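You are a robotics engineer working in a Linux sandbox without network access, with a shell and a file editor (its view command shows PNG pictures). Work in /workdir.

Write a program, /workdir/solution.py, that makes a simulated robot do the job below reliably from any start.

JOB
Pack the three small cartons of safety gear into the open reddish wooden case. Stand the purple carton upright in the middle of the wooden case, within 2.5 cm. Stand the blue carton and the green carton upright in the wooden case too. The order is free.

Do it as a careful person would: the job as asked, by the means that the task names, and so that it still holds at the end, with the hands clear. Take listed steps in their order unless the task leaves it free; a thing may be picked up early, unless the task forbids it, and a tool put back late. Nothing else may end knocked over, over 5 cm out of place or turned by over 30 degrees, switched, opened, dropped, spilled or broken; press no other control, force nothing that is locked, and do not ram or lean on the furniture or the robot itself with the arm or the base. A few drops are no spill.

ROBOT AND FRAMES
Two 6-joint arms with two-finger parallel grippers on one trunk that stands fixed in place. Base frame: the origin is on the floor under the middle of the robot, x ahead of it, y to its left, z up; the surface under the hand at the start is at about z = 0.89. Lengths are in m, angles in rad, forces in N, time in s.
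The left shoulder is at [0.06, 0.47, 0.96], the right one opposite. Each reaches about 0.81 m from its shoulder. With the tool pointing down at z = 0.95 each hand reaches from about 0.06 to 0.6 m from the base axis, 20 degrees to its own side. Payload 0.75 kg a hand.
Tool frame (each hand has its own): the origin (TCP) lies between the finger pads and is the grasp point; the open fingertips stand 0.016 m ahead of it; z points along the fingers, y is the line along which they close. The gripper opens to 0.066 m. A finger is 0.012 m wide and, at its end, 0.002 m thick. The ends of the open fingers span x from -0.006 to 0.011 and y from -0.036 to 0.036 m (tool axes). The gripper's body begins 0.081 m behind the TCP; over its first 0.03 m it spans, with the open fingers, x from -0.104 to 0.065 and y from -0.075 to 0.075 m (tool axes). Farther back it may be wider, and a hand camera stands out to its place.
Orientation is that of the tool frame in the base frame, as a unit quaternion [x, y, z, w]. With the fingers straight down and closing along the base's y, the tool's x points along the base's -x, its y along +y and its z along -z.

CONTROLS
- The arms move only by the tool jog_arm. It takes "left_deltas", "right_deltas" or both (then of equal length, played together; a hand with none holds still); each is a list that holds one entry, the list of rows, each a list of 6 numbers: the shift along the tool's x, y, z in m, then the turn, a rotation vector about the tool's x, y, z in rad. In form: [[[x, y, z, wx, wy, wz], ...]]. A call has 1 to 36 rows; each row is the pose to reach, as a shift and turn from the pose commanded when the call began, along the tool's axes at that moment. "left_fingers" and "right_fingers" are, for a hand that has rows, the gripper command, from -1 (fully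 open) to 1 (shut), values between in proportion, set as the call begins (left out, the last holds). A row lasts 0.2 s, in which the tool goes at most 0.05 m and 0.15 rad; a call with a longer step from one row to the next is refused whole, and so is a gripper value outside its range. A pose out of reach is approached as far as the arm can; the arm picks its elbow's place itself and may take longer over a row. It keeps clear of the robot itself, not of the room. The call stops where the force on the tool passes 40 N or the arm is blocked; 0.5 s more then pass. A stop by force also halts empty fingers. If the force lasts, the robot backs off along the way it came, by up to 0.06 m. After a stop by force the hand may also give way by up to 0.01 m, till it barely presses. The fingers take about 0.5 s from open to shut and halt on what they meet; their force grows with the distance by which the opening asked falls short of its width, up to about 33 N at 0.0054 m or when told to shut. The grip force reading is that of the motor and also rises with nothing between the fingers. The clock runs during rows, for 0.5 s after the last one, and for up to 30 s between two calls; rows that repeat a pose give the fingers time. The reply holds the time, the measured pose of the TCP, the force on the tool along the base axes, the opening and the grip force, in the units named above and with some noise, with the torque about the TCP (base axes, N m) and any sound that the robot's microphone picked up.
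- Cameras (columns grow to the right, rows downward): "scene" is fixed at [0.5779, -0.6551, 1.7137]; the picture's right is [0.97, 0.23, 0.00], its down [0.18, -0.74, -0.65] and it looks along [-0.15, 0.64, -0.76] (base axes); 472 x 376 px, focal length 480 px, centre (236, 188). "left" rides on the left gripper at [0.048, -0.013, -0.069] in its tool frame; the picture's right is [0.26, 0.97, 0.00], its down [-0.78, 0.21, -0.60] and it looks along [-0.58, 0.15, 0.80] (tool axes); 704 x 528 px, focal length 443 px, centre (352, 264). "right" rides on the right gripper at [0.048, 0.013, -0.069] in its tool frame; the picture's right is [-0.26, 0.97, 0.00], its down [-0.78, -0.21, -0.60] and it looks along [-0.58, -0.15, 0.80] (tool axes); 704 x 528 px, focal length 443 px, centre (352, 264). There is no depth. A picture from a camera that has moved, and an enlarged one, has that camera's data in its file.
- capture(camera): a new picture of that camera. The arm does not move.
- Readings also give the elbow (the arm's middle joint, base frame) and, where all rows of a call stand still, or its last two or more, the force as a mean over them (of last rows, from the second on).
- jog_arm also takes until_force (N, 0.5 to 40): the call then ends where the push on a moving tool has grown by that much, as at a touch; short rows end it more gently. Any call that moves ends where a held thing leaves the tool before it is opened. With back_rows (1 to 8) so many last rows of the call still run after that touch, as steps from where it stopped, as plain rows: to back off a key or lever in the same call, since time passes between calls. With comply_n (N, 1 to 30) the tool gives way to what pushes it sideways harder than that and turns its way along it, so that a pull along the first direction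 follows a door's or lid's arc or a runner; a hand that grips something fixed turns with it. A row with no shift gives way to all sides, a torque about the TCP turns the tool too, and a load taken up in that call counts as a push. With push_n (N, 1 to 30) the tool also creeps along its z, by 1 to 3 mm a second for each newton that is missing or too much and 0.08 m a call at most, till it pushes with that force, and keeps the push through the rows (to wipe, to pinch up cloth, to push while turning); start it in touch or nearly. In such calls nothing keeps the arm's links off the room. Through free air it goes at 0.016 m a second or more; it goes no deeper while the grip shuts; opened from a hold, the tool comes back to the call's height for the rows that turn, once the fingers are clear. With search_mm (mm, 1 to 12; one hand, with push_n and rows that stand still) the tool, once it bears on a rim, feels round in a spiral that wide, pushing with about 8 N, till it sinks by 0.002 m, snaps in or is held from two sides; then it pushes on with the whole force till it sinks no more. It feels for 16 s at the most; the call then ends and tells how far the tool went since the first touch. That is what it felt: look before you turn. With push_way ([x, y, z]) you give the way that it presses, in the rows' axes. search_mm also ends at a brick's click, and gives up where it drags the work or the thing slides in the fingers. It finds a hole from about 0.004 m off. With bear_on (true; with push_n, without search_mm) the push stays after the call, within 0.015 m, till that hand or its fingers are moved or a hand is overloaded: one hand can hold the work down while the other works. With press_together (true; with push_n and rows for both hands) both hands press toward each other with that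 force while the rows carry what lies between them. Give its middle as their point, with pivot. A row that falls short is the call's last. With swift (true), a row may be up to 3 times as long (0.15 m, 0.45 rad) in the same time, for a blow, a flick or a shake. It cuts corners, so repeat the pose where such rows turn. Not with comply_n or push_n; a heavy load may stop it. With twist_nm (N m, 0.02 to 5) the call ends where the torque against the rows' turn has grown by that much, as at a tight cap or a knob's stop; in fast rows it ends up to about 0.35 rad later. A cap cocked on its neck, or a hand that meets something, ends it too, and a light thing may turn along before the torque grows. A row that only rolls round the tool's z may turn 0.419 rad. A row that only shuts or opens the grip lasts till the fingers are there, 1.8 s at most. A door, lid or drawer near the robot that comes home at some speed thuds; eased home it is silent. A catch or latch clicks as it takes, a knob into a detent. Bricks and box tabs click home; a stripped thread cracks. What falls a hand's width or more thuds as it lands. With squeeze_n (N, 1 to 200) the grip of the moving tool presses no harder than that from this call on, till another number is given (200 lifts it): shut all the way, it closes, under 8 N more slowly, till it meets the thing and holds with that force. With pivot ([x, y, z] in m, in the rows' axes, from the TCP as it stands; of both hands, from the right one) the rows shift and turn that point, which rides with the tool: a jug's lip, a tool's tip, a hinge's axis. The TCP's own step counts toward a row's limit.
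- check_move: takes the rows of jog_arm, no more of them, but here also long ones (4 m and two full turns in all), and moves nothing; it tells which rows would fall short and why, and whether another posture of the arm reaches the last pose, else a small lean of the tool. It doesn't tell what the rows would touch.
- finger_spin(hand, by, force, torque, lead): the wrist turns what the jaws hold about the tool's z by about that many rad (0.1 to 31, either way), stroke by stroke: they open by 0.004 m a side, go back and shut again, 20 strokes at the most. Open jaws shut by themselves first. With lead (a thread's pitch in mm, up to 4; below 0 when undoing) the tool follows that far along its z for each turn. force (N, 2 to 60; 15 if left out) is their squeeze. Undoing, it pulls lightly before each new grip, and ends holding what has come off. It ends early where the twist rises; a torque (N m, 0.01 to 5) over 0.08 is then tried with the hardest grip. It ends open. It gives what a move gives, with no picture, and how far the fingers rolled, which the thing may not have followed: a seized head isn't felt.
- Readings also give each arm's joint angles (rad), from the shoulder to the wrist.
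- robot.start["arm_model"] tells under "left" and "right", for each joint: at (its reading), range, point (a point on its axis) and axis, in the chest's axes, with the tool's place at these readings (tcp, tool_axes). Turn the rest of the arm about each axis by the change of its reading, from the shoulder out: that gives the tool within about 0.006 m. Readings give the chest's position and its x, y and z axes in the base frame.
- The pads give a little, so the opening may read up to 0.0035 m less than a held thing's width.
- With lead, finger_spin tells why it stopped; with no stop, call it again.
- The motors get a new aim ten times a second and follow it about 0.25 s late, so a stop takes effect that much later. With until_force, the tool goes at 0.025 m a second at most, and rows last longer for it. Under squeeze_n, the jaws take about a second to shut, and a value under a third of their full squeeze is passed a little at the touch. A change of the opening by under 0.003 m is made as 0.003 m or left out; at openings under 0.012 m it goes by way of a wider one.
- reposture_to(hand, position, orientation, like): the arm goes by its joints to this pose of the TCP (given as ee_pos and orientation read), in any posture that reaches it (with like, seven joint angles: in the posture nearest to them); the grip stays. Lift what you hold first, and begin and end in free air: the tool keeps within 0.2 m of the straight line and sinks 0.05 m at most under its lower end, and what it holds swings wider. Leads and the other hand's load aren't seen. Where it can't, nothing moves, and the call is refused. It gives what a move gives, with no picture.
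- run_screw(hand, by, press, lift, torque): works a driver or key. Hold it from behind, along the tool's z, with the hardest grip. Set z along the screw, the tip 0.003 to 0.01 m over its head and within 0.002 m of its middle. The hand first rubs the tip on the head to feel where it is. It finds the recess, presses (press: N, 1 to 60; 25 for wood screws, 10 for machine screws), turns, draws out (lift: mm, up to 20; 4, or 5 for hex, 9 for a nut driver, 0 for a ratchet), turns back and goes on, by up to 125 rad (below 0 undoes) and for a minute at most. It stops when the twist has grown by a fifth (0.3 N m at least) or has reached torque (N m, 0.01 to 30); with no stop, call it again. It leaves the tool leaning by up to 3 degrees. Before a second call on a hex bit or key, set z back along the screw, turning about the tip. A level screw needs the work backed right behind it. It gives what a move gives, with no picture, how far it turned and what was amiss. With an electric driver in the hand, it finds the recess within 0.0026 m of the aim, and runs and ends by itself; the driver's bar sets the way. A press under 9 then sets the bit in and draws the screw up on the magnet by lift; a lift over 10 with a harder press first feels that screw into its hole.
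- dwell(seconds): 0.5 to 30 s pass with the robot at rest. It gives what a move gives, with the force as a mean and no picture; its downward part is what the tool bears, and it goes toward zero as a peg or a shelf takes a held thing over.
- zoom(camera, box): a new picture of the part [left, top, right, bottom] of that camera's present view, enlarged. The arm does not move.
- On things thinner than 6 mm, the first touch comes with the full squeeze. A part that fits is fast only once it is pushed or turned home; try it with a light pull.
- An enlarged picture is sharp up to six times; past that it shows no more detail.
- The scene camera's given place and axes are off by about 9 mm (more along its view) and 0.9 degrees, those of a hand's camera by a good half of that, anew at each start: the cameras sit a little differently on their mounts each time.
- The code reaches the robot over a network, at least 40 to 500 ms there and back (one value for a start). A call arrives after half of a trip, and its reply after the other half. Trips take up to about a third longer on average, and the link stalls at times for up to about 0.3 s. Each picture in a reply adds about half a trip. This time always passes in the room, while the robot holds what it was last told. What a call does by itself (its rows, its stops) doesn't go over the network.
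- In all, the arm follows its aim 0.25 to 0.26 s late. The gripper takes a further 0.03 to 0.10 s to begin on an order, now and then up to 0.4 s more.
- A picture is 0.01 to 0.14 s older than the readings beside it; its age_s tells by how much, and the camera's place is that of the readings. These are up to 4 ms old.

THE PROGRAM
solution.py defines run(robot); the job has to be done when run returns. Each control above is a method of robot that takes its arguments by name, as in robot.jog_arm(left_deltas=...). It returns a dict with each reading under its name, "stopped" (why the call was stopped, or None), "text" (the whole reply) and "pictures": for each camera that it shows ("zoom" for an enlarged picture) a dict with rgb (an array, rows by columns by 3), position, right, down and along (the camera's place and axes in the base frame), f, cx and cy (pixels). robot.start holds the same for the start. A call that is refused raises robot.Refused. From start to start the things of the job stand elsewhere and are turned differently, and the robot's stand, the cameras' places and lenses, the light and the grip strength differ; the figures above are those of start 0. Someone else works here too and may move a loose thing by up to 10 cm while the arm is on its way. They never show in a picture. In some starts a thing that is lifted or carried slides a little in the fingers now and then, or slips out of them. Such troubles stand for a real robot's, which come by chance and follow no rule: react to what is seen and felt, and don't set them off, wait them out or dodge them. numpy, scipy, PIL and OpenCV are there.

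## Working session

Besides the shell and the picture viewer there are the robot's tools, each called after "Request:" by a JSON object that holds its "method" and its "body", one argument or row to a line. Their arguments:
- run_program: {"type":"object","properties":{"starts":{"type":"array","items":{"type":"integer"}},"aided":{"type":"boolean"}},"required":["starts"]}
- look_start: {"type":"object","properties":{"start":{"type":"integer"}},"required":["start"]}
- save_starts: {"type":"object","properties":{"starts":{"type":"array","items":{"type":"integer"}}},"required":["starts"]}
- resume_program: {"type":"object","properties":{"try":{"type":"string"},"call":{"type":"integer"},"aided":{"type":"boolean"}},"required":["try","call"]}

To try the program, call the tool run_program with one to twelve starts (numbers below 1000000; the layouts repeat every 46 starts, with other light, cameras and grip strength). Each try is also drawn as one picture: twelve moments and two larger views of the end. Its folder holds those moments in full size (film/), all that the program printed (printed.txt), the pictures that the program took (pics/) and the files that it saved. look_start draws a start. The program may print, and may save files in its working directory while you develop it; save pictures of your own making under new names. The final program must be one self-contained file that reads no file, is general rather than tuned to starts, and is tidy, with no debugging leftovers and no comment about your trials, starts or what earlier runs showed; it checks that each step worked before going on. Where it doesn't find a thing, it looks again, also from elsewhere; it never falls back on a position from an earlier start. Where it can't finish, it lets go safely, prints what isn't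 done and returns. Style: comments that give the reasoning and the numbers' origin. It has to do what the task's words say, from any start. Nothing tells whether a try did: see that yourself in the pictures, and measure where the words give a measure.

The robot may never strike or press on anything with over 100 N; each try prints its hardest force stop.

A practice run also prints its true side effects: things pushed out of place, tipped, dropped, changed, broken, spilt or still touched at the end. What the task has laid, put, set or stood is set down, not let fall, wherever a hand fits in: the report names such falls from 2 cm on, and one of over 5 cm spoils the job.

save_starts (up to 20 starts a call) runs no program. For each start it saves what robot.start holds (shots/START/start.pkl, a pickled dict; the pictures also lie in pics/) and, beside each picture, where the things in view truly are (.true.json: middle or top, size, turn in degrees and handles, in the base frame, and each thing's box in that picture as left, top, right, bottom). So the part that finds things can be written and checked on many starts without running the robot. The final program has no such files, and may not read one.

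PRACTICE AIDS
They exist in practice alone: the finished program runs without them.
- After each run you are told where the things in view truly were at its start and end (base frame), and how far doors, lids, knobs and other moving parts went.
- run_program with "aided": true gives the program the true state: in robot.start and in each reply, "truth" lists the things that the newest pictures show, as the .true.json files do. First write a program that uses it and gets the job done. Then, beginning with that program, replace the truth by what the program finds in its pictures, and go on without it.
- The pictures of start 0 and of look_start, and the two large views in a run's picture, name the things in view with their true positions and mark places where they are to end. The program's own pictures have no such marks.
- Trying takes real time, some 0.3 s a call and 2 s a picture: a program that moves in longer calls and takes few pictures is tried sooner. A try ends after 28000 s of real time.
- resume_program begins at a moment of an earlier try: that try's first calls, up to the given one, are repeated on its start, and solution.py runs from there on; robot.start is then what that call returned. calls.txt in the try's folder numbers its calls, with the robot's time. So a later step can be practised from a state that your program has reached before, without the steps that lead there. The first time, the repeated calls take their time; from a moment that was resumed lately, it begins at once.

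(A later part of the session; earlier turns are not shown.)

```bash
cd /workdir && cat src/4_plan.py src/5_arm.py
```

```text
# ------------------------------------------------------------------------------ planning
# Costs are in one rough unit of risk: 1 is a gap of 15 mm, about three times the error
# that is left of a hand's place; beyond HOPELESS a move is not made.

HOPELESS = 60
DETOUR = 7              # setting a carton down on the way, to take it anew
MIDDLE = 0.025          # the job's tolerance for the purple carton

Grip = namedtuple("Grip", "hand pose cost")     # pose: the hand in the upright carton's frame
Move = namedtuple("Move", "name grip source target")

# Straight down, deep and central is the safest grip. Leaning the hand adds up to 0.19 of
# reach, but lowers the camera towards the rim, which a shallower grip makes up for.
GRIPS = [Grip(hand, hand_pose([-back, 0, CARTON[2] / 2 - depth], 0, lean * DEG),
              (lean / 40) ** 2 + ((0.03 - depth) / 0.014) ** 2 + back / 0.02)
         for hand in SIDE for lean in (0, 15, 30, 40, 50, 60, 75)
         for depth in (0.03, 0.02, 0.01) for back in (0, 0.015)]

# The carton's outline in plan, as balls at a height that meets both walls and cartons.
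FOOTPRINT = np.array([(x, 0, -0.02, 0.02) for x in (-0.0175, 0, 0.0175)]
                     + [(x, y, -0.02, 0) for x in (-0.0375, 0.0375) for y in (-0.02, 0.02)])


def parked(hand):
    """Near its own shoulder, out of the other arm's way, with the camera on the work."""
    return hand_pose([0.28, 0.38 * SIDE[hand], 1.15], -55 * DEG * SIDE[hand], 35 * DEG)


def gaps(points, name, pose):
    """Distance from points to a carton or to the case's walls; below zero inside them."""
    local = np.abs(apply(inv(pose), points))
    if name == "case":
        ring = (local[..., :2] - (CASE[:2] - WALL) / 2).max(-1)
        out = np.stack([np.abs(ring) - WALL / 2, local[..., 2] - CASE[2] / 2], -1)
    else:
        out = local - CARTON / 2
    return norm(np.maximum(out, 0), axis=-1) + np.minimum(out.max(-1), 0)


def risk(gap):
    return np.exp(np.minimum((0.015 - gap) / 0.005, 20))


def strain(hand, tool):
    """Cost of a pose for the arm. The last 0.04 down to it must be upright, since the
    fingers are then beside the carton, so that much higher must be in reach too."""
    raised = shift([0, 0, 0.04]) @ tool
    room = np.minimum(joint_room(inverse(hand, tool)), joint_room(inverse(hand, raised)))
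    apart = norm(tool[..., :3, 3] - parked(OTHER[hand])[:3, 3], axis=-1)
    return (np.exp((norm(wrist_of(hand, raised), axis=-1) - REACH + 0.002) / 0.003)
            + 6 * np.exp(-room / (4 * DEG)) + np.exp((0.24 - apart) / 0.015))


class Stances:
    """The cost of each grip on a carton at each spot. Taking it there and leaving it there
    are the same movement, so one table serves for both."""

    def __init__(self, spots, grips, extra=0):
        self.spots = spots
        hand = gripper_balls(0.056)
        self.radii = np.r_[hand[:, 3], FOOTPRINT[:, 3], FOOTPRINT[:, 3]]
        self.plain = np.full((len(spots), len(grips)), np.inf)
        balls = []
        for k, grip in enumerate(grips):
            tool = spots @ grip.pose
            cost = strain(grip.hand, tool) + extra
            fine = cost < HOPELESS
            body, foot = apply(tool[fine], hand[:, :3]), apply(spots[fine], FOOTPRINT[:, :3])
            self.plain[fine, k] = cost[fine] + risk((body[..., 2] - hand[:, 3]).min(-1) - BENCH)
            # At the end of its reach the arm can only rise on a slant, and the carton with it.
            high = shift([0, 0, CARTON[2]]) @ tool[fine]
            slant = (within_reach(grip.hand, high) - high)[:, None, :3, 3]
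            balls.append(np.concatenate([body, foot, foot + slant], 1))
        self.balls = np.concatenate(balls)
        self.risks = {}

    def costs(self, obstacles):
        table = self.plain.T.copy()
        fine = np.isfinite(table)
        for name, pose in obstacles.items():
            key = name == "case", pose.tobytes()
            if key not in self.risks:
                self.risks[key] = risk((gaps(self.balls, name, pose) - self.radii).min(-1))
            table[fine] += self.risks[key]
        return table.T


def spots_at(places, frame, height, count):
    """Upright cartons at these places of a frame, each at so many headings."""
    yaws = turn("z", np.arange(count) * 2 * np.pi / count)
    spots = (frame @ shift(np.c_[places, np.zeros(len(places))])[:, None] @ yaws).reshape(-1, 4, 4)
    spots[:, 2, 3] = height + CARTON[2] / 2
    return spots


def goal_stances(name, case, grips):
    if name == "purple":
        # Where the middle is hard to reach, half of the tolerance may be spent.
        ring = np.arange(8) * np.pi / 4
        places = np.r_[[[0, 0]], np.c_[np.cos(ring), np.sin(ring)] * MIDDLE / 2]
        return Stances(spots_at(places, case, FLOOR, 24), grips, np.repeat([0] + [5] * 8, 24))
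    places = [(x, y) for x in (-0.055, -0.035, 0, 0.035, 0.055)
              for y in (-0.09, -0.075, -0.04, 0, 0.04, 0.075, 0.09) if np.hypot(x, y) > 0.05]
    return Stances(spots_at(places, case, FLOOR, 24), grips)


def bench_stances(poses, grips):
    """Spots for a stop on the way. Between the things there is sure to be free bench."""
    cartons = np.array([pose[:2, 3] for name, pose in poses.items() if name != "case"])
    corners = apply(poses["case"], EDGE_FROM * CASE)[:, :2]
    hull = cv2.convexHull(np.r_[cartons, corners].astype(np.float32))
    grid = itertools.product(np.arange(0.2, 0.8, 0.035), np.arange(-0.6, 0.6, 0.035))
    places = [place for place in [*cartons, *grid]
              if cv2.pointPolygonTest(hull, tuple(map(float, place)), True) > -0.001
              and not in_case(poses["case"], [*place, BENCH])]
    return Stances(spots_at(places, np.eye(4), BENCH, 12), grips)


class Planner:
    """Searches the orders and a few spots for each carton, since one that stands in the
    case may bar the hand's way to the next, and one on the bench the way to its neighbour."""

    def __init__(self, poses, todo):
        self.poses, self.todo = poses, todo
        self.sources = {name: Stances(poses[name] @ HALF_TURNS, GRIPS) for name in todo}
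        sides = goal_stances("blue", poses["case"], GRIPS)
        self.goals = {"purple": goal_stances("purple", poses["case"], GRIPS), "blue": sides, "green": sides}
        self.bench = None

    def options(self, name, poses):
        """Up to four (cost, first move, final spot), the spots well apart."""
        others = {other: pose for other, pose in poses.items() if other != name}
        price = np.array([grip.cost for grip in GRIPS])
        take, leave = self.sources[name].costs(others), self.goals[name].costs(others) + price
        total = leave + take.min(0)
        stop = None
        if total.min() > DETOUR + 3:
            self.bench = self.bench or bench_stances(self.poses, GRIPS)
            unmoved = {other: pose for other, pose in others.items() if pose is self.poses[other]}
            bench = self.bench.costs(unmoved)
            first = bench + take.min(0) + price + DETOUR
            # The second grip may come from either end: six of the twelve headings further on.
            again = np.minimum(bench, np.roll(bench.reshape(-1, 12, len(GRIPS)), 6, 1).reshape(bench.shape))
            both = first.min(1)[:, None] + again
            if (both + leave.min(0)).min() < total.min():
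                stop = (both + leave.min(0)).min(1).argmin()
                total = leave + both[stop]
        spots, found = self.goals[name].spots, []
        while len(found) < 4 and total.min() < np.inf:
            spot, k = np.unravel_index(total.argmin(), total.shape)
            cost, target = total[spot, k], spots[spot]
            if stop is not None:
                k, target = first[stop].argmin(), self.bench.spots[stop]
            move = Move(name, GRIPS[k], self.sources[name].spots[take[:, k].argmin()], target)
            found.append((cost, move, spots[spot]))
            total[norm(spots[:, :2, 3] - spots[spot, :2, 3], axis=1) < 0.05] = np.inf
        return found

    def search(self, poses, todo, limit=np.inf):
        """(cost, first move) of the cheapest way to pack these cartons for under the limit.
        A carton that cannot be packed counts as hopeless, and the others still go in."""
        best = min(HOPELESS * len(todo), limit), None
        choices = [option for name in todo for option in self.options(name, poses)]
        for cost, move, final in sorted(choices, key=lambda option: option[0]):
            if cost < min(best[0], HOPELESS):
                rest = [name for name in todo if name != move.name]
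                cost += self.search({**poses, move.name: final}, rest, best[0] - cost)[0]
                if cost < best[0] - 1e-6:
                    best = cost, move
        return best

    def first_move(self):
        return self.search(self.poses, self.todo)[1]

# -------------------------------------------------------------------------------- moving

CLEAR = FLOOR + CARTON[2] + 0.025       # all that moves sideways stays above this
# Friction leaves each joint about this far short of its aim, whichever way it last went.
DRAG = np.array([0.12, 0.8, 0.35, 0.12, 0.22, 0.18]) * DEG
BRISK, CAREFUL, GENTLE = 0.035, 0.02, 0.008     # m a row of 0.2 s; turns go at 3.5 rad per m
SQUEEZE = 10                            # N: many times a carton's weight, a third of the full grip


class Setback(Exception):
    """A step did not work out as planned; the job goes on from what is then seen."""


def column(pose, start, end):
    """Poses straight over this one, from one height above it to another."""
    count = 2 + int(abs(end - start) / 0.005)
    return shift(np.linspace([0, 0, start], [0, 0, end], count)) @ pose


def swing(hand, start, end):
    """Poses that take the wrist round the shoulder, while the jaws stay level. The heading is
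    counted from the arm's own direction, so that the wrist never winds up to its stop."""
    def measures(pose):
        wrist, heading = wrist_of(hand, pose), yaw_of(pose)
        waist = np.arctan2(wrist[1], wrist[0])
        lean = np.arctan2(pose[:2, 2] @ [np.cos(heading), np.sin(heading)], -pose[2, 2])
        return [waist, norm(wrist[:2]), pose[2, 3], wrap(heading - waist), lean]

    waist, out, height, heading, lean = np.linspace(measures(start), measures(end), 60).T
    poses = hand_pose(np.zeros(3), waist + heading, lean)
    poses[:, :3, 3] = SHOULDER[hand] + HAND * poses[:, :3, 2]
    poses[:, :2, 3] += np.c_[out * np.cos(waist), out * np.sin(waist)]
    poses[:, 2, 3] = height
    return poses


def distance(one, other):
    """How far apart two poses are, a turn counted by how far it swings the hand's body."""
    step = to_step(inv(one) @ other)
    return np.maximum(norm(step[..., :3], axis=-1), norm(step[..., 3:], axis=-1) / 3.5)


class Arm:
    """Takes a hand to true poses, making up for the joints' errors and their friction."""

    def __init__(self, robot, world, hand):
        self.robot, self.world, self.hand = robot, world, hand
        self.aim = forward(hand, world.joints[hand])    # rows count from the commanded pose
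        self.way = np.zeros(6)                          # the way that each joint last went
        self.sag = np.zeros(6)                          # what else it is off its aim
        self.lost = True                                # the aim is known only roughly

    def pose(self):
        return self.world.tool(self.hand)

    def load(self):
        return next((name for name in CARTONS if self.world.holder[name] == self.hand), None)

    def jog(self, aims, **options):
        rows = to_step(inv(self.aim) @ np.array(aims)).tolist()
        reply = self.robot.jog_arm(**{self.hand + "_deltas": [rows]}, **options)
        self.world.read(reply)
        self.aim = aims[-1]
        if reply["stopped"]:
            self.aim, self.lost = forward(self.hand, self.world.joints[self.hand]), True
            raise Setback(f"the {self.hand} arm was stopped: {reply['stopped']}")

    def take_aim(self):
        """Command the present pose outright, so that the rows' origin is known exactly."""
        side = -SIDE[self.hand]
        like = np.insert(self.world.joints[self.hand] * [side, 1, 1, side, 1, side], 2, 0)
        self.world.read(self.robot.reposture_to(
            hand=self.hand, position=self.aim[:3, 3].tolist(), like=like.tolist(),
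            orientation=Rotation.from_matrix(self.aim[:3, :3]).as_quat().tolist()))
        self.lost = False

    def follow(self, poses, pace, touching=False):
        """Go through these poses, at this pace; without a touch, learn from the miss."""
        poses = within_reach(self.hand, poses)
        along = np.cumsum(distance(np.r_[self.pose()[None], poses[:-1]], poses))
        marks = np.linspace(0, along[-1], 1 + int(np.ceil(along[-1] / pace + 1e-6)))[1:]
        goals = inverse(self.hand, poses[np.searchsorted(along, marks - 1e-9)])
        goals -= self.world.block(("joints", self.hand))
        reached, aims = self.world.joints[self.hand], [self.aim]
        for goal in goals:
            moving = np.abs(goal - reached) > 0.1 * DEG
            self.way = np.where(moving, np.sign(goal - reached), self.way)
            reached = np.where(moving, goal, reached)
            aim = forward(self.hand, goal + self.way * DRAG * [1, norm(wrist_of(self.hand, forward(self.hand, goal))[:2]) / 0.33, 1, 1, 1, 1] - self.sag)
            # 0.04 stays within a row's limits of 0.05 m and 0.15 rad.
            count = 1 + int(distance(aims[-1], aim) / 0.04)
            aims += list(aims[-1] @ to_pose(np.linspace(0, to_step(inv(aims[-1]) @ aim), count + 1)[1:]))
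        # Twenty rows turn by less than half a turn, which a rotation vector can hold.
        for part in np.array_split(aims[1:], 1 + (len(aims) - 2) // 20):
            self.jog(part)
        if not touching:
            self.sag += np.clip(self.world.joints[self.hand] - goals[-1], -DEG, DEG)

    def settle(self, pose, within=0.003):
        pose = within_reach(self.hand, pose)
        for _ in range(4):
            if distance(self.pose(), pose) < within:
                return
            self.follow(pose[None], CAREFUL)
        if distance(self.pose(), pose) > within + 0.006:
            raise Setback(f"the {self.hand} hand does not get to its place")

    def lack(self, poses):
        """How much higher the hand and its load must be, to pass over the standing things."""
        balls = gripper_balls(JAWS)
        lowest = (apply(poses, balls[:, :3])[..., 2] - balls[:, 3]).min(-1)
        if self.load():
            carton = poses @ self.world.local(self.load())
            lowest = np.minimum(lowest, carton[..., 2, 3] - half_height(carton))
        return np.maximum(CLEAR - lowest, 0)

    def hoist(self, poses):
        return shift(self.lack(poses)[..., None] * [0, 0, 1]) @ poses

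    def rise(self):
        if self.lack(self.pose()) > 0.008:
            self.follow(column(self.pose(), 0, self.lack(self.pose())), CAREFUL)

    def travel(self, pose):
        """Up, and over everything to this pose or to the clear height above it."""
        self.rise()
        if self.lost:
            self.take_aim()
        end = within_reach(self.hand, self.hoist(pose))
        if distance(self.pose(), end) > 0.01:
            self.follow(self.hoist(swing(self.hand, self.pose(), end)), CAREFUL if self.load() else BRISK)

    def lower(self, pose):
        """Straight down to a pose, after lining up over it."""
        height = self.pose()[2, 3] - pose[2, 3]
        self.settle(shift([0, 0, height]) @ pose)
        self.follow(column(pose, height, 0), GENTLE)

    def fingers(self, opening):
        """Open to a width; zero shuts the fingers as far as the gentle squeeze lets them."""
        self.jog([self.aim] * 3, squeeze_n=SQUEEZE, **{self.hand + "_fingers": 1 - 2 * opening / JAWS})

    def gripping(self):
        """The opening may read 0.0035 less than what is held."""
        return -0.006 < self.world.opening[self.hand] - CARTON[1] < 0.003
```

```bash
cd /workdir && cat src/6_job.py; cat dev/dbg.py dev/mk.sh dev/replay.py dev/lag.py dev/lag2.py dev/t9.py
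```

```text
# ------------------------------------------------------------------------------- the job

def vantage(point, heading, lean):
    """Hand pose, well above the cartons, that has a point in the part of the picture
    which the fingers leave free: about 22 degrees ahead of the fingers' direction."""
    pose = hand_pose([*point[:2], CLEAR + 0.045], heading, lean)
    eye = apply(pose, np.array([[0.048, 0, -0.069]]))[0]
    back = (eye[2] - point[2]) * np.tan(lean + 22 * DEG) - norm(eye[:2] - point[:2])
    return shift(-back * np.array([np.cos(heading), np.sin(heading), 0])) @ pose


class Job:
    def __init__(self, robot):
        self.robot = robot
        self.world = World(robot.start)
        self.arms = {hand: Arm(robot, self.world, hand) for hand in SIDE}
        self.frame = Picture(robot.start["pictures"]["scene"])
        self.corrections = 0
        for camera in ("scene", *SIDE):
            self.world.observe(camera, robot.start["pictures"][camera])

    # ---- looking

    def look(self, camera):
        return self.world.observe(camera, self.robot.capture(camera=camera)["pictures"][camera])

    def look_closely(self, points, margin):
        """Enlarge the part of the scene picture round these points."""
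        seen = apply(inv(self.world.camera("scene")), np.array(points))
        pixels, pad = self.frame.project(seen), margin * self.frame.f / seen[:, 2:]
        size = [self.frame.width, self.frame.height]
        low, high = np.clip((pixels - pad).min(0), 0, size), np.clip((pixels + pad).max(0), 0, size)
        if (high - low).min() < 30:
            return []
        reply = self.robot.zoom(camera="scene", box=[int(edge) for edge in (*low, *high)])
        return self.world.observe("scene", reply["pictures"]["zoom"])

    def look_around(self):
        """The scene camera on all things, with room for one that has been moved by 0.1."""
        if len(self.world.known()) < len(THINGS):
            return self.look("scene")
        return self.look_closely([self.world.pose(name)[:3, 3] for name in THINGS], 0.17)

    def confirm(self, name, hand):
        """See a thing with this hand's camera and the scene's, or failing both, the other's."""
        if name not in self.look(hand) + self.look_around() and name not in self.look(OTHER[hand]):
            raise Setback(f"the {name} one is not to be seen where it was")
        if len(self.world.known()) < len(THINGS):
            raise Setback("a thing is gone from its place")

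    def park(self, hand):
        if distance(self.arms[hand].pose(), parked(hand)) > 0.03:
            self.arms[hand].travel(parked(hand))
            self.arms[hand].fingers(JAWS)

    def survey(self):
        """Look from both parked hands and the scene, then from ever more places over the
        bench, until every thing is found."""
        def complete():
            return len(self.world.known()) == len(THINGS)

        for hand in SIDE:
            self.park(hand)
        for hand in SIDE:
            self.look(hand)
        self.look_around()
        for y in (0, 0.3, -0.3):
            if not complete():
                self.look_closely([[0.3, y, RIM], [0.7, y, RIM]], 0.17)
        for hand, side in SIDE.items():
            for x, y in ((0.4, 0.15), (0.35, -0.05), (0.65, 0.05), (0.65, 0.3), (0.4, 0.4)):
                if not complete():
                    point = np.array([x, y * side, RIM])
                    out = (point - SHOULDER[hand])[:2]
                    lean = np.clip(2 * (norm(out) - 0.45), 0, 0.6)
                    self.arms[hand].travel(vantage(point, np.arctan2(out[1], out[0]), lean))
                    self.look(hand)
            self.park(hand)
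        return complete()

    # ---- judging

    def off_middle(self):
        return norm((self.world.pose("purple") - self.world.pose("case"))[:2, 3])

    def packed(self, name, tolerance=MIDDLE):
        if name not in self.world.standing() or "case" not in self.world.known():
            return False
        pose = self.world.pose(name)
        return (pose[2, 2] > 0.95 and in_case(self.world.pose("case"), pose[:3, 3])
                and (name != "purple" or self.off_middle() < tolerance))

    def todo(self):
        # The pictures are good to a few mm, so the purple carton is put right from 7 short
        # of the tolerance on.
        return [name for name in CARTONS if not self.packed(name, MIDDLE - 0.007)]

    def cost(self, name, grip, spot):
        return Stances(spot[None], [grip]).costs(self.world.standing(but=name))[0, 0]

    def opening_for(self, name, tool):
        """The widest opening that leaves as much room outside the fingers as between them."""
        for opening in (JAWS, 0.060, 0.055, 0.050):
            balls = gripper_balls(opening)[:12]
            outside = min(gaps(apply(tool, balls[:, :3]), other, pose).min()
                          for other, pose in self.world.standing(but=name).items())
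            if outside > (opening - CARTON[1]) / 2:
                break
        return opening

    # ---- handling

    def fetch(self, move):
        """Take a carton. It is looked at from above, then over it, then between the fingers,
        since the estimate sharpens on the way and someone may move it meanwhile."""
        name, grip, world = move.name, move.grip, self.world
        arm = self.arms[grip.hand]
        allowed = self.cost(name, grip, move.source) * 1.5 + 4
        source = move.source

        def grasp():
            world.face(name, source)
            if self.cost(name, grip, world.pose(name)) > allowed:
                raise Setback(f"the way to the {name} carton is not as planned")
            return world.pose(name) @ grip.pose

        self.park(OTHER[grip.hand])
        tool = grasp()
        arm.travel(vantage(source[:3, 3], yaw_of(tool), np.arccos(-tool[2, 2]) / 3))
        arm.fingers(JAWS)
        self.confirm(name, grip.hand)
        for _ in range(3):
            tool = grasp()
            arm.travel(tool)
            self.confirm(name, grip.hand)
            if distance(tool, grasp()) < 0.01:
                break
        else:
            raise Setback(f"the {name} carton's place stays uncertain")
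        tool = grasp()
        arm.fingers(self.opening_for(name, tool))
        arm.lower(tool)
        self.look(grip.hand)
        if name not in world.known() or distance(tool, grasp()) > 0.015:
            raise Setback(f"the {name} carton is not between the fingers")
        arm.settle(grasp(), 0.004)
        arm.fingers(0)
        if not arm.gripping():
            raise Setback(f"the fingers did not get the {name} carton")
        world.hold(name, grip.hand)

    def check_hold(self, arm, name):
        if not arm.gripping():
            raise Setback(f"the {name} carton has left the fingers")

    def deliver(self, move):
        """Carry a carton to its spot, which goes with the case if that has been moved."""
        name, world = move.name, self.world
        arm = self.arms[move.grip.hand]
        packing = in_case(self.planned["case"], move.target[:3, 3])
        allowed = Stances(move.target[None], [move.grip]).costs(
            {k: v for k, v in self.planned.items() if k != name})[0, 0] * 1.5 + 4
        frame = (lambda: world.pose("case")) if packing else (lambda: np.eye(4))
        spot = inv(self.planned["case"] if packing else np.eye(4)) @ move.target

        def release():
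            """The hand's pose at the spot, or at a better one if that has become unfit."""
            nonlocal spot
            grip = Grip(arm.hand, inv(world.local(name)), 0)
            if packing and self.cost(name, grip, frame() @ spot) > allowed:
                goals = goal_stances(name, frame(), [grip])
                costs = goals.costs(world.standing())[:, 0] + distance(goals.spots, frame() @ spot) / 0.02
                spot = inv(frame()) @ goals.spots[costs.argmin()]
            if self.cost(name, grip, frame() @ spot) > HOPELESS:
                raise Setback(f"there is no way to the {name} carton's spot")
            return frame() @ spot @ grip.pose

        arm.rise()
        self.check_hold(arm, name)
        self.look(arm.hand)
        for _ in range(3):
            tool = release()
            arm.travel(tool)
            self.check_hold(arm, name)
            self.confirm("case", arm.hand)
            if distance(tool, release()) < 0.01:
                break
        self.set_down(arm, name, release)

    def set_down(self, arm, name, release):
        """Lower until the hand stays behind its aim: the force reading is mostly friction,
        while the soft arm presses with only about 0.5 N for each mm that it is held back."""
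        world = self.world
        arm.lower(shift([0, 0, 0.02]) @ release())
        self.check_hold(arm, name)
        self.look(arm.hand)
        tool = release()
        arm.lower(shift([0, 0, 0.008]) @ tool)
        for depth in (0.005, 0.010, 0.015):
            arm.follow(column(tool, arm.pose()[2, 3] - tool[2, 3], -depth), GENTLE / 2, touching=True)
            if arm.pose()[2, 3] > tool[2, 3] - depth + 0.003:
                break
        self.check_hold(arm, name)
        if arm.pose()[2, 3] > tool[2, 3] + 0.012:
            raise Setback(f"the {name} carton has met something above the floor")
        pose = world.pose(name)
        arm.fingers(self.opening_for(name, arm.pose()))
        world.rest(name, pose, RESTING * [0.15, 0.15, 1, 1, 1, 0.15])
        arm.rise()
        arm.travel(vantage(pose[:3, 3], yaw_of(arm.pose()), np.arccos(-arm.pose()[2, 2]) / 2))
        self.confirm(name, arm.hand)

    def recover(self):
        """Get both hands empty and clear of the things."""
        for arm in self.arms.values():
            name = arm.load()
            if name and arm.gripping():
                arm.rise()
                grip = Grip(arm.hand, inv(self.world.local(name)), 0)
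                poses = {other: self.world.pose(other) for other in self.world.known()}
                stops = bench_stances(poses, [grip])
                spot = stops.spots[stops.costs(self.world.standing()).argmin()]
                arm.travel(spot @ grip.pose)
                self.set_down(arm, name, lambda: spot @ inv(self.world.local(name)))
            elif name:
                self.world.forget(name)
                self.world.fallen.add(name)
            if self.world.opening[arm.hand] < 0.048:
                arm.fingers(0.055)
            arm.rise()

    def pack(self):
        sure = self.survey()
        for _ in range(16):
            try:
                self.recover()
                if len(self.world.known()) < len(THINGS) and not self.survey():
                    return
                if not self.todo():
                    if self.survey() and not self.todo():
                        return
                    continue
                self.planned = self.world.standing()
                move = Planner(self.planned, self.todo()).first_move()
                if move is None:
                    return
                self.fetch(move)
                self.deliver(move)
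            except Setback as setback:
                print("Trying anew, because", setback)


def run(robot):
    job = Job(robot)
    job.pack()
    for hand in SIDE:
        job.park(hand)
    print("not done:", [name for name in CARTONS if not job.packed(name)])


# ================================================================ practice logging (not final)
import pickle, time, traceback
np.set_printoptions(precision=1, suppress=True, linewidth=200)
NAMES = {'box of mask filters': 'purple', 'box of nitrile gloves': 'blue', 'box of lens wipes': 'green', 'cherry box': 'case'}
LOG, TRUTH, CALLS = [], {}, [0]


class Spy:
    def __init__(s, robot):
        s.r = robot; s.start = robot.start; s.Refused = robot.Refused; s.note(robot.start); LOG.append(('start', {}, robot.start))
    def note(s, r):
        if r.get('truth'):
            TRUTH.clear()
            for x in r['truth']:
                if x['name'] in NAMES and 'centre' in x: TRUTH[NAMES[x['name']]] = x
    def __getattr__(s, k):
        def call(**kw):
            r = getattr(s.r, k)(**kw); s.note(r); CALLS[0] += 1
            LOG.append((k, kw, r))
            if r.get('stopped'): print('   STOPPED', r['text'][:600].replace('\n', ' | '))
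            return r
        return call


def _wrap(cls, name, after):
    old = getattr(cls, name)
    def new(self, *a, **k):
        t0 = time.process_time(); out = old(self, *a, **k); after(self, out, time.process_time() - t0, *a, **k); return out
    setattr(cls, name, new)


def _obs(W, seen, dt, cam, shot):
    o = []
    for n in W.known():
        P = W.pose(n); tag = n[0].upper() if n in seen else n[0]
        if W.holder[n]:
            L = inv(W.local(n)); tag += '*[%.0f,%.0f,l%.0f]' % (L[0, 3] * 1e3, (0.05 - L[2, 3]) * 1e3, np.degrees(np.arcsin(L[0, 2])))
        if n in TRUTH:
            x = TRUTH[n]; d = (P[:3, 3] - x['centre']) * 1e3
            tag += '(%.0f,%.0f,%.0f;%.0f)' % (*d, (np.degrees(yaw_of(P)) - x.get('yaw', 0) + 90) % 180 - 90)
        else: tag += '<%.0f,%.0f,%.0f>' % tuple(P[:3, 3] * 1e3)
        if abs(P[2, 2]) < .9: tag += 'LYING'
        o.append(tag)
    print('#%d look %s: %s  cal %s %.1fs' % (CALLS[0], cam, ' '.join(o), ''.join(h[0] for h in SIDE if W.calibrated[h]), dt))


def _fol(A, out, dt, poses, pace, touching=False):
    T = within_reach(A.hand, poses[-1]); P = A.pose(); r = LOG[-1][2]
    print('#%d   %s t%.0f n%d to %s miss %s %.1fdeg F%s open %.1f q4 %.0f%s' % (CALLS[0], A.hand[0], r['t'], len(poses), (T[:3, 3] * 1e3).round().astype(int), (P - T)[:3, 3] * 1e3,
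          norm(to_step(inv(T) @ P)[3:]) / DEG, np.round(r[A.hand + '_ft_force']).astype(int), A.world.opening[A.hand] * 1e3, A.world.joints[A.hand][4] / DEG, ' TOUCH' if touching else ''))


def _fin(A, out, dt, opening):
    r = LOG[-1][2]; print('#%d   %s t%.0f fingers %.0f -> %.1f force %.1f' % (CALLS[0], A.hand[0], r['t'], opening * 1e3, r[A.hand + '_opening'] * 1e3, r[A.hand + '_grip_force']))


def _plan(Pl, m, dt):
    if m is None: print('PLAN none'); return
    g = m.grip; others = {k: v for k, v in Pl.poses.items() if k != m.name}
    c = [Stances(p[None], [g]).costs(others)[0, 0] for p in (m.source, m.target)]; loc = (inv(Pl.poses['case']) @ m.target)[:2, 3]
    print(f"PLAN {m.name} {g.hand} lean {np.degrees(np.arcsin(g.pose[0,2])):.0f} d{(0.05-g.pose[2,3])*1000:.0f} b{-g.pose[0,3]*1000:.0f} to ({loc[0]*1000:.0f},{loc[1]*1000:.0f}) cost {c[0]:.1f}/{c[1]:.1f} {dt:.1f}s")


_wrap(World, 'observe', _obs); _wrap(Arm, 'follow', _fol); _wrap(Arm, 'fingers', _fin); _wrap(Planner, 'first_move', _plan)
_run = run


def run(robot):
    try:
        _run(Spy(robot))
    except BaseException:
        traceback.print_exc(); print(traceback.format_exc()); raise
    finally:
        for _, _, r in LOG:
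            for p in r.get('pictures', {}).values(): p['rgb'] = np.asarray(p['rgb'], np.uint8)
        pickle.dump([(k, a, dict(r)) for k, a, r in LOG], open('log.pkl', 'wb'))
#!/bin/bash
# core.py: the clean program; solution.py: with "dbg", plus the practice logging
cd /workdir; cat src/[0-9]_*.py > dev/core.py
if [ "$1" = dbg ]; then cat dev/core.py dev/dbg.py $2 > solution.py; elif [ "$1" = clean ]; then cp dev/core.py solution.py; fi
"""replay.py run k1,k2..: feed a logged run's pictures to the present World; draw overlays at these calls"""
import sys,pickle,time;sys.path.insert(0,'dev')
import core
from core import *
from PIL import Image
NAMES = {'box of mask filters': 'purple', 'box of nitrile gloves': 'blue', 'box of lens wipes': 'green', 'cherry box': 'case'}
def tru(r): return {NAMES[x['name']]:x for x in r.get('truth') or [] if x['name'] in NAMES and 'centre' in x}
def overlay(W,cam,shot,before=None):
    p=Picture(shot)
    if cam!='scene': p.hide_fingers(W.view(cam,'fingers'),W.opening[cam],5)
    p.sort_colours();im=np.zeros_like(p.rgb);im[p.wood]=(200,180,120);im[p.grey]=(70,70,70)
    for n,col in dict(case=(200,60,20),purple=(170,0,220),blue=(0,90,255),green=(0,220,0)).items(): im[p.masks[n]]=col
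    out=[]
    for I in (np.clip(p.rgb*1.2,0,255),im):
        k=600/I.shape[1];I=cv2.resize(I.astype(np.uint8),None,fx=k,fy=k)
        for views,c in ((before or {},(255,255,0)),({n:W.view(cam,n) for n in W.known()},(0,255,255))):
            for n,v in views.items():
                P,_,_=p.outline(n,v,[])
                for u in p.project(apply(v,P)): cv2.circle(I,tuple(int(x) for x in (u+.5)*k),1,c,-1)
        out.append(cv2.copyMakeBorder(I[:480],0,max(0,480-I.shape[0]),0,0,cv2.BORDER_CONSTANT))
    return np.vstack(out)
def line(W,seen,T):
    o=[];worst=0
    for n in THINGS:
        if n not in W.known(): o.append(n[0]+'?');continue
        P=W.pose(n);tag=(n[0].upper() if n in seen else n[0])+('*' if W.holder[n] else '')
        if n in T:
            d=(P[:3,3]-T[n]['centre'])*1e3;y=(np.degrees(yaw_of(P))-T[n].get('yaw',0)+90)%180-90;tag+='(%.0f,%.0f,%.0f;%.0f)'%(*d,y)
        if abs(P[2,2])<.9: tag+='LYING'
        o.append(tag)
    return ' '.join(o)
def replay(run,show=(),quiet=False,each=None):
    L=pickle.load(open(f'runs/{run}/log.pkl','rb'));W=World(L[0][2]);ims=[]
    for k,(n,a,r) in enumerate(L):
        if k and n not in ('capture','zoom'):
            W.read(r)
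            for h in SIDE:
                held=[x for x in CARTONS if W.holder[x]==h];f=a.get(h+'_fingers')
                ok=-.007<W.opening[h]-.04<.003
                if f==1 and ok and not held and W.standing():
                    x=min((x for x in W.standing() if x!='case'),key=lambda x:norm((W.pose(x)-W.tool(h))[:3,3]));W.hold(x,h)
                elif held and not ok:
                    if f is not None and W.pose(held[0])[2,3]<.96: W.rest(held[0],W.pose(held[0]),RESTING*[.15,.15,1,1,1,.15])
                    else: W.forget(held[0]);W.fallen.add(held[0])
            continue
        for c in (('scene','left','right') if k==0 else r['pictures']):
            cam='scene' if c=='zoom' else c;shot=r['pictures'][c];before={x:W.view(cam,x) for x in W.known()}
            seen=W.observe(cam,shot)
            if not quiet: print(f'#{k} {cam}:',line(W,seen,tru(r)),flush=True)
            if each: each(k,cam,W,seen,tru(r),before)
            if k in show: ims.append(overlay(W,cam,shot,before))
        if show and k>=max(show): break
    if ims: Image.fromarray(np.hstack(ims)).save('dev/a.png')
if __name__=='__main__': replay(sys.argv[1],[int(x) for x in sys.argv[2].split(',')] if len(sys.argv)>2 else ())
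import sys,pickle;sys.path.insert(0,'dev')
from core import *
np.set_printoptions(precision=2,suppress=True,linewidth=190)
def rd(h,r): return forward(h,joints_of(h,r))
def data(f,h):
    L=pickle.load(open(f,'rb'));r=L[0][2];aim=rd(h,r);q0=joints_of(h,r);out=[];nst=0
    for k,(n,a,r) in enumerate(L):
        if n=='reposture_to' and a['hand']==h:
            aim=shift(a['position']);aim[:3,:3]=Rotation.from_quat(a['orientation']).as_matrix();q0=joints_of(h,r);nst=0
        if n!='jog_arm' or h+'_deltas' not in a: continue
        aims=aim@to_pose(np.array(a[h+'_deltas'][0]));qc=inverse(h,np.r_[aim[None],aims]);q=joints_of(h,r)
        aim=aims[-1]
        if r['stopped']: aim=rd(h,r);q0=q;nst+=1;continue
        d=np.diff(qc,axis=0);way=np.zeros(6);run=np.zeros(6)
        for j in range(6):
            for x in d[::-1,j]:
                if way[j]==0 and abs(x)>1e-4: way[j]=np.sign(x)
                if x*way[j]<-1e-4: break
                run[j]+=x
        out.append(dict(k=k,q=q,lag=(q-qc[-1])/DEG,run=run/DEG,moved=(q-q0)/DEG,last=d[-1]/DEG,nst=nst,held=r[h+'_opening']<.045,F=r[h+'_ft_force']));q0=q
    return out
if __name__=='__main__':
  for x in data(sys.argv[1],sys.argv[2]):
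    if np.abs(x['run']).max()>0:
        P=forward(sys.argv[2],x['q']);w=wrist_of(sys.argv[2],P)
        print(x['k'],x['nst'],'H' if x['held'] else ' ','out %.2f'%norm(w[:2]),'| sh run %6.1f mv %6.1f last %5.2f lag %5.2f | el run %6.1f mv %6.1f lag %5.2f | wp run %6.1f mv %6.1f lag %5.2f'%(x['run'][1],x['moved'][1],x['last'][1],x['lag'][1],x['run'][2],x['moved'][2],x['lag'][2],x['run'][4],x['moved'][4],x['lag'][4]),x['lag'][[0,3,5]])
import sys;sys.path.insert(0,'dev')
from lag import *
for run in sys.argv[1:]:
  for h in SIDE:
    D=[x for x in data(f'runs/{run}/log.pkl',h) if x['nst']==0 and forward(h,x['q'])[2,3]>.985]
    if len(D)<15: continue
    print(run,h,len(D))
    for j in range(6):
        A=[];b=[]
        for x in D:
            if abs(x['run'][j])<(3.5 if j==1 else 1.5) or x['moved'][j]*x['run'][j]<=0 or abs(x['moved'][j])<.4: continue
            P=forward(h,x['q']);out=norm(wrist_of(h,P)[:2]);w=-np.sign(x['run'][j])
            A.append([1,w]+([out-.4,w*(out-.4)] if j==1 else [])+[x['last'][j]]);b.append(x['lag'][j])
        A,b=np.array(A),np.array(b);c=np.linalg.lstsq(A,b,rcond=None)[0];print('   j',j,len(b),c,'res %.2f'%(b-A@c).std())
import sys,pickle,time;sys.path.insert(0,'dev')
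from core import *
from col import truth
np.set_printoptions(precision=3,suppress=True,linewidth=170)
def P(x): return shift(x['centre'])@turn('z',x['yaw']*DEG)
def desc(m,poses):
    g=m.grip;lean=np.degrees(np.arcsin(g.pose[0,2]));others={k:v for k,v in poses.items() if k!=m.name}
    c=[Stances(p[None],[g]).costs(others)[0,0] for p in (m.source,m.target)]
    loc=(inv(poses['case'])@m.target)[:2,3]
    return f"{m.name[0]}{g.hand[0].upper()} l{lean:.0f} d{(0.05-g.pose[2,3])*1000:.0f} b{-g.pose[0,3]*1000:.0f} ({loc[0]*1000:.0f},{loc[1]*1000:.0f}) {c[0]:.1f}/{c[1]:.1f}{'' if in_case(poses['case'],m.target[:3,3]) else ' STAGE'}"
if __name__=='__main__':
  for s in map(int,sys.argv[1:]):
    tr=truth(s)
    if len(tr)<4: print(s,'no case');continue
    poses={n:P(x) for n,x in tr.items()};todo=list(CARTONS);o=[];t0=time.time();c0=None
    while todo and len(o)<7:
        pl=Planner(poses,todo);c,m=pl.search(poses,todo);c0=c0 or c
        if m is None: o.append('STUCK');break
        o.append(desc(m,poses));poses={**poses,m.name:m.target}
        if in_case(poses['case'],m.target[:3,3]): todo.remove(m.name)
    print(s,'%.1f'%c0,' | '.join(o),'%.1fs'%(time.time()-t0),flush=True)
```

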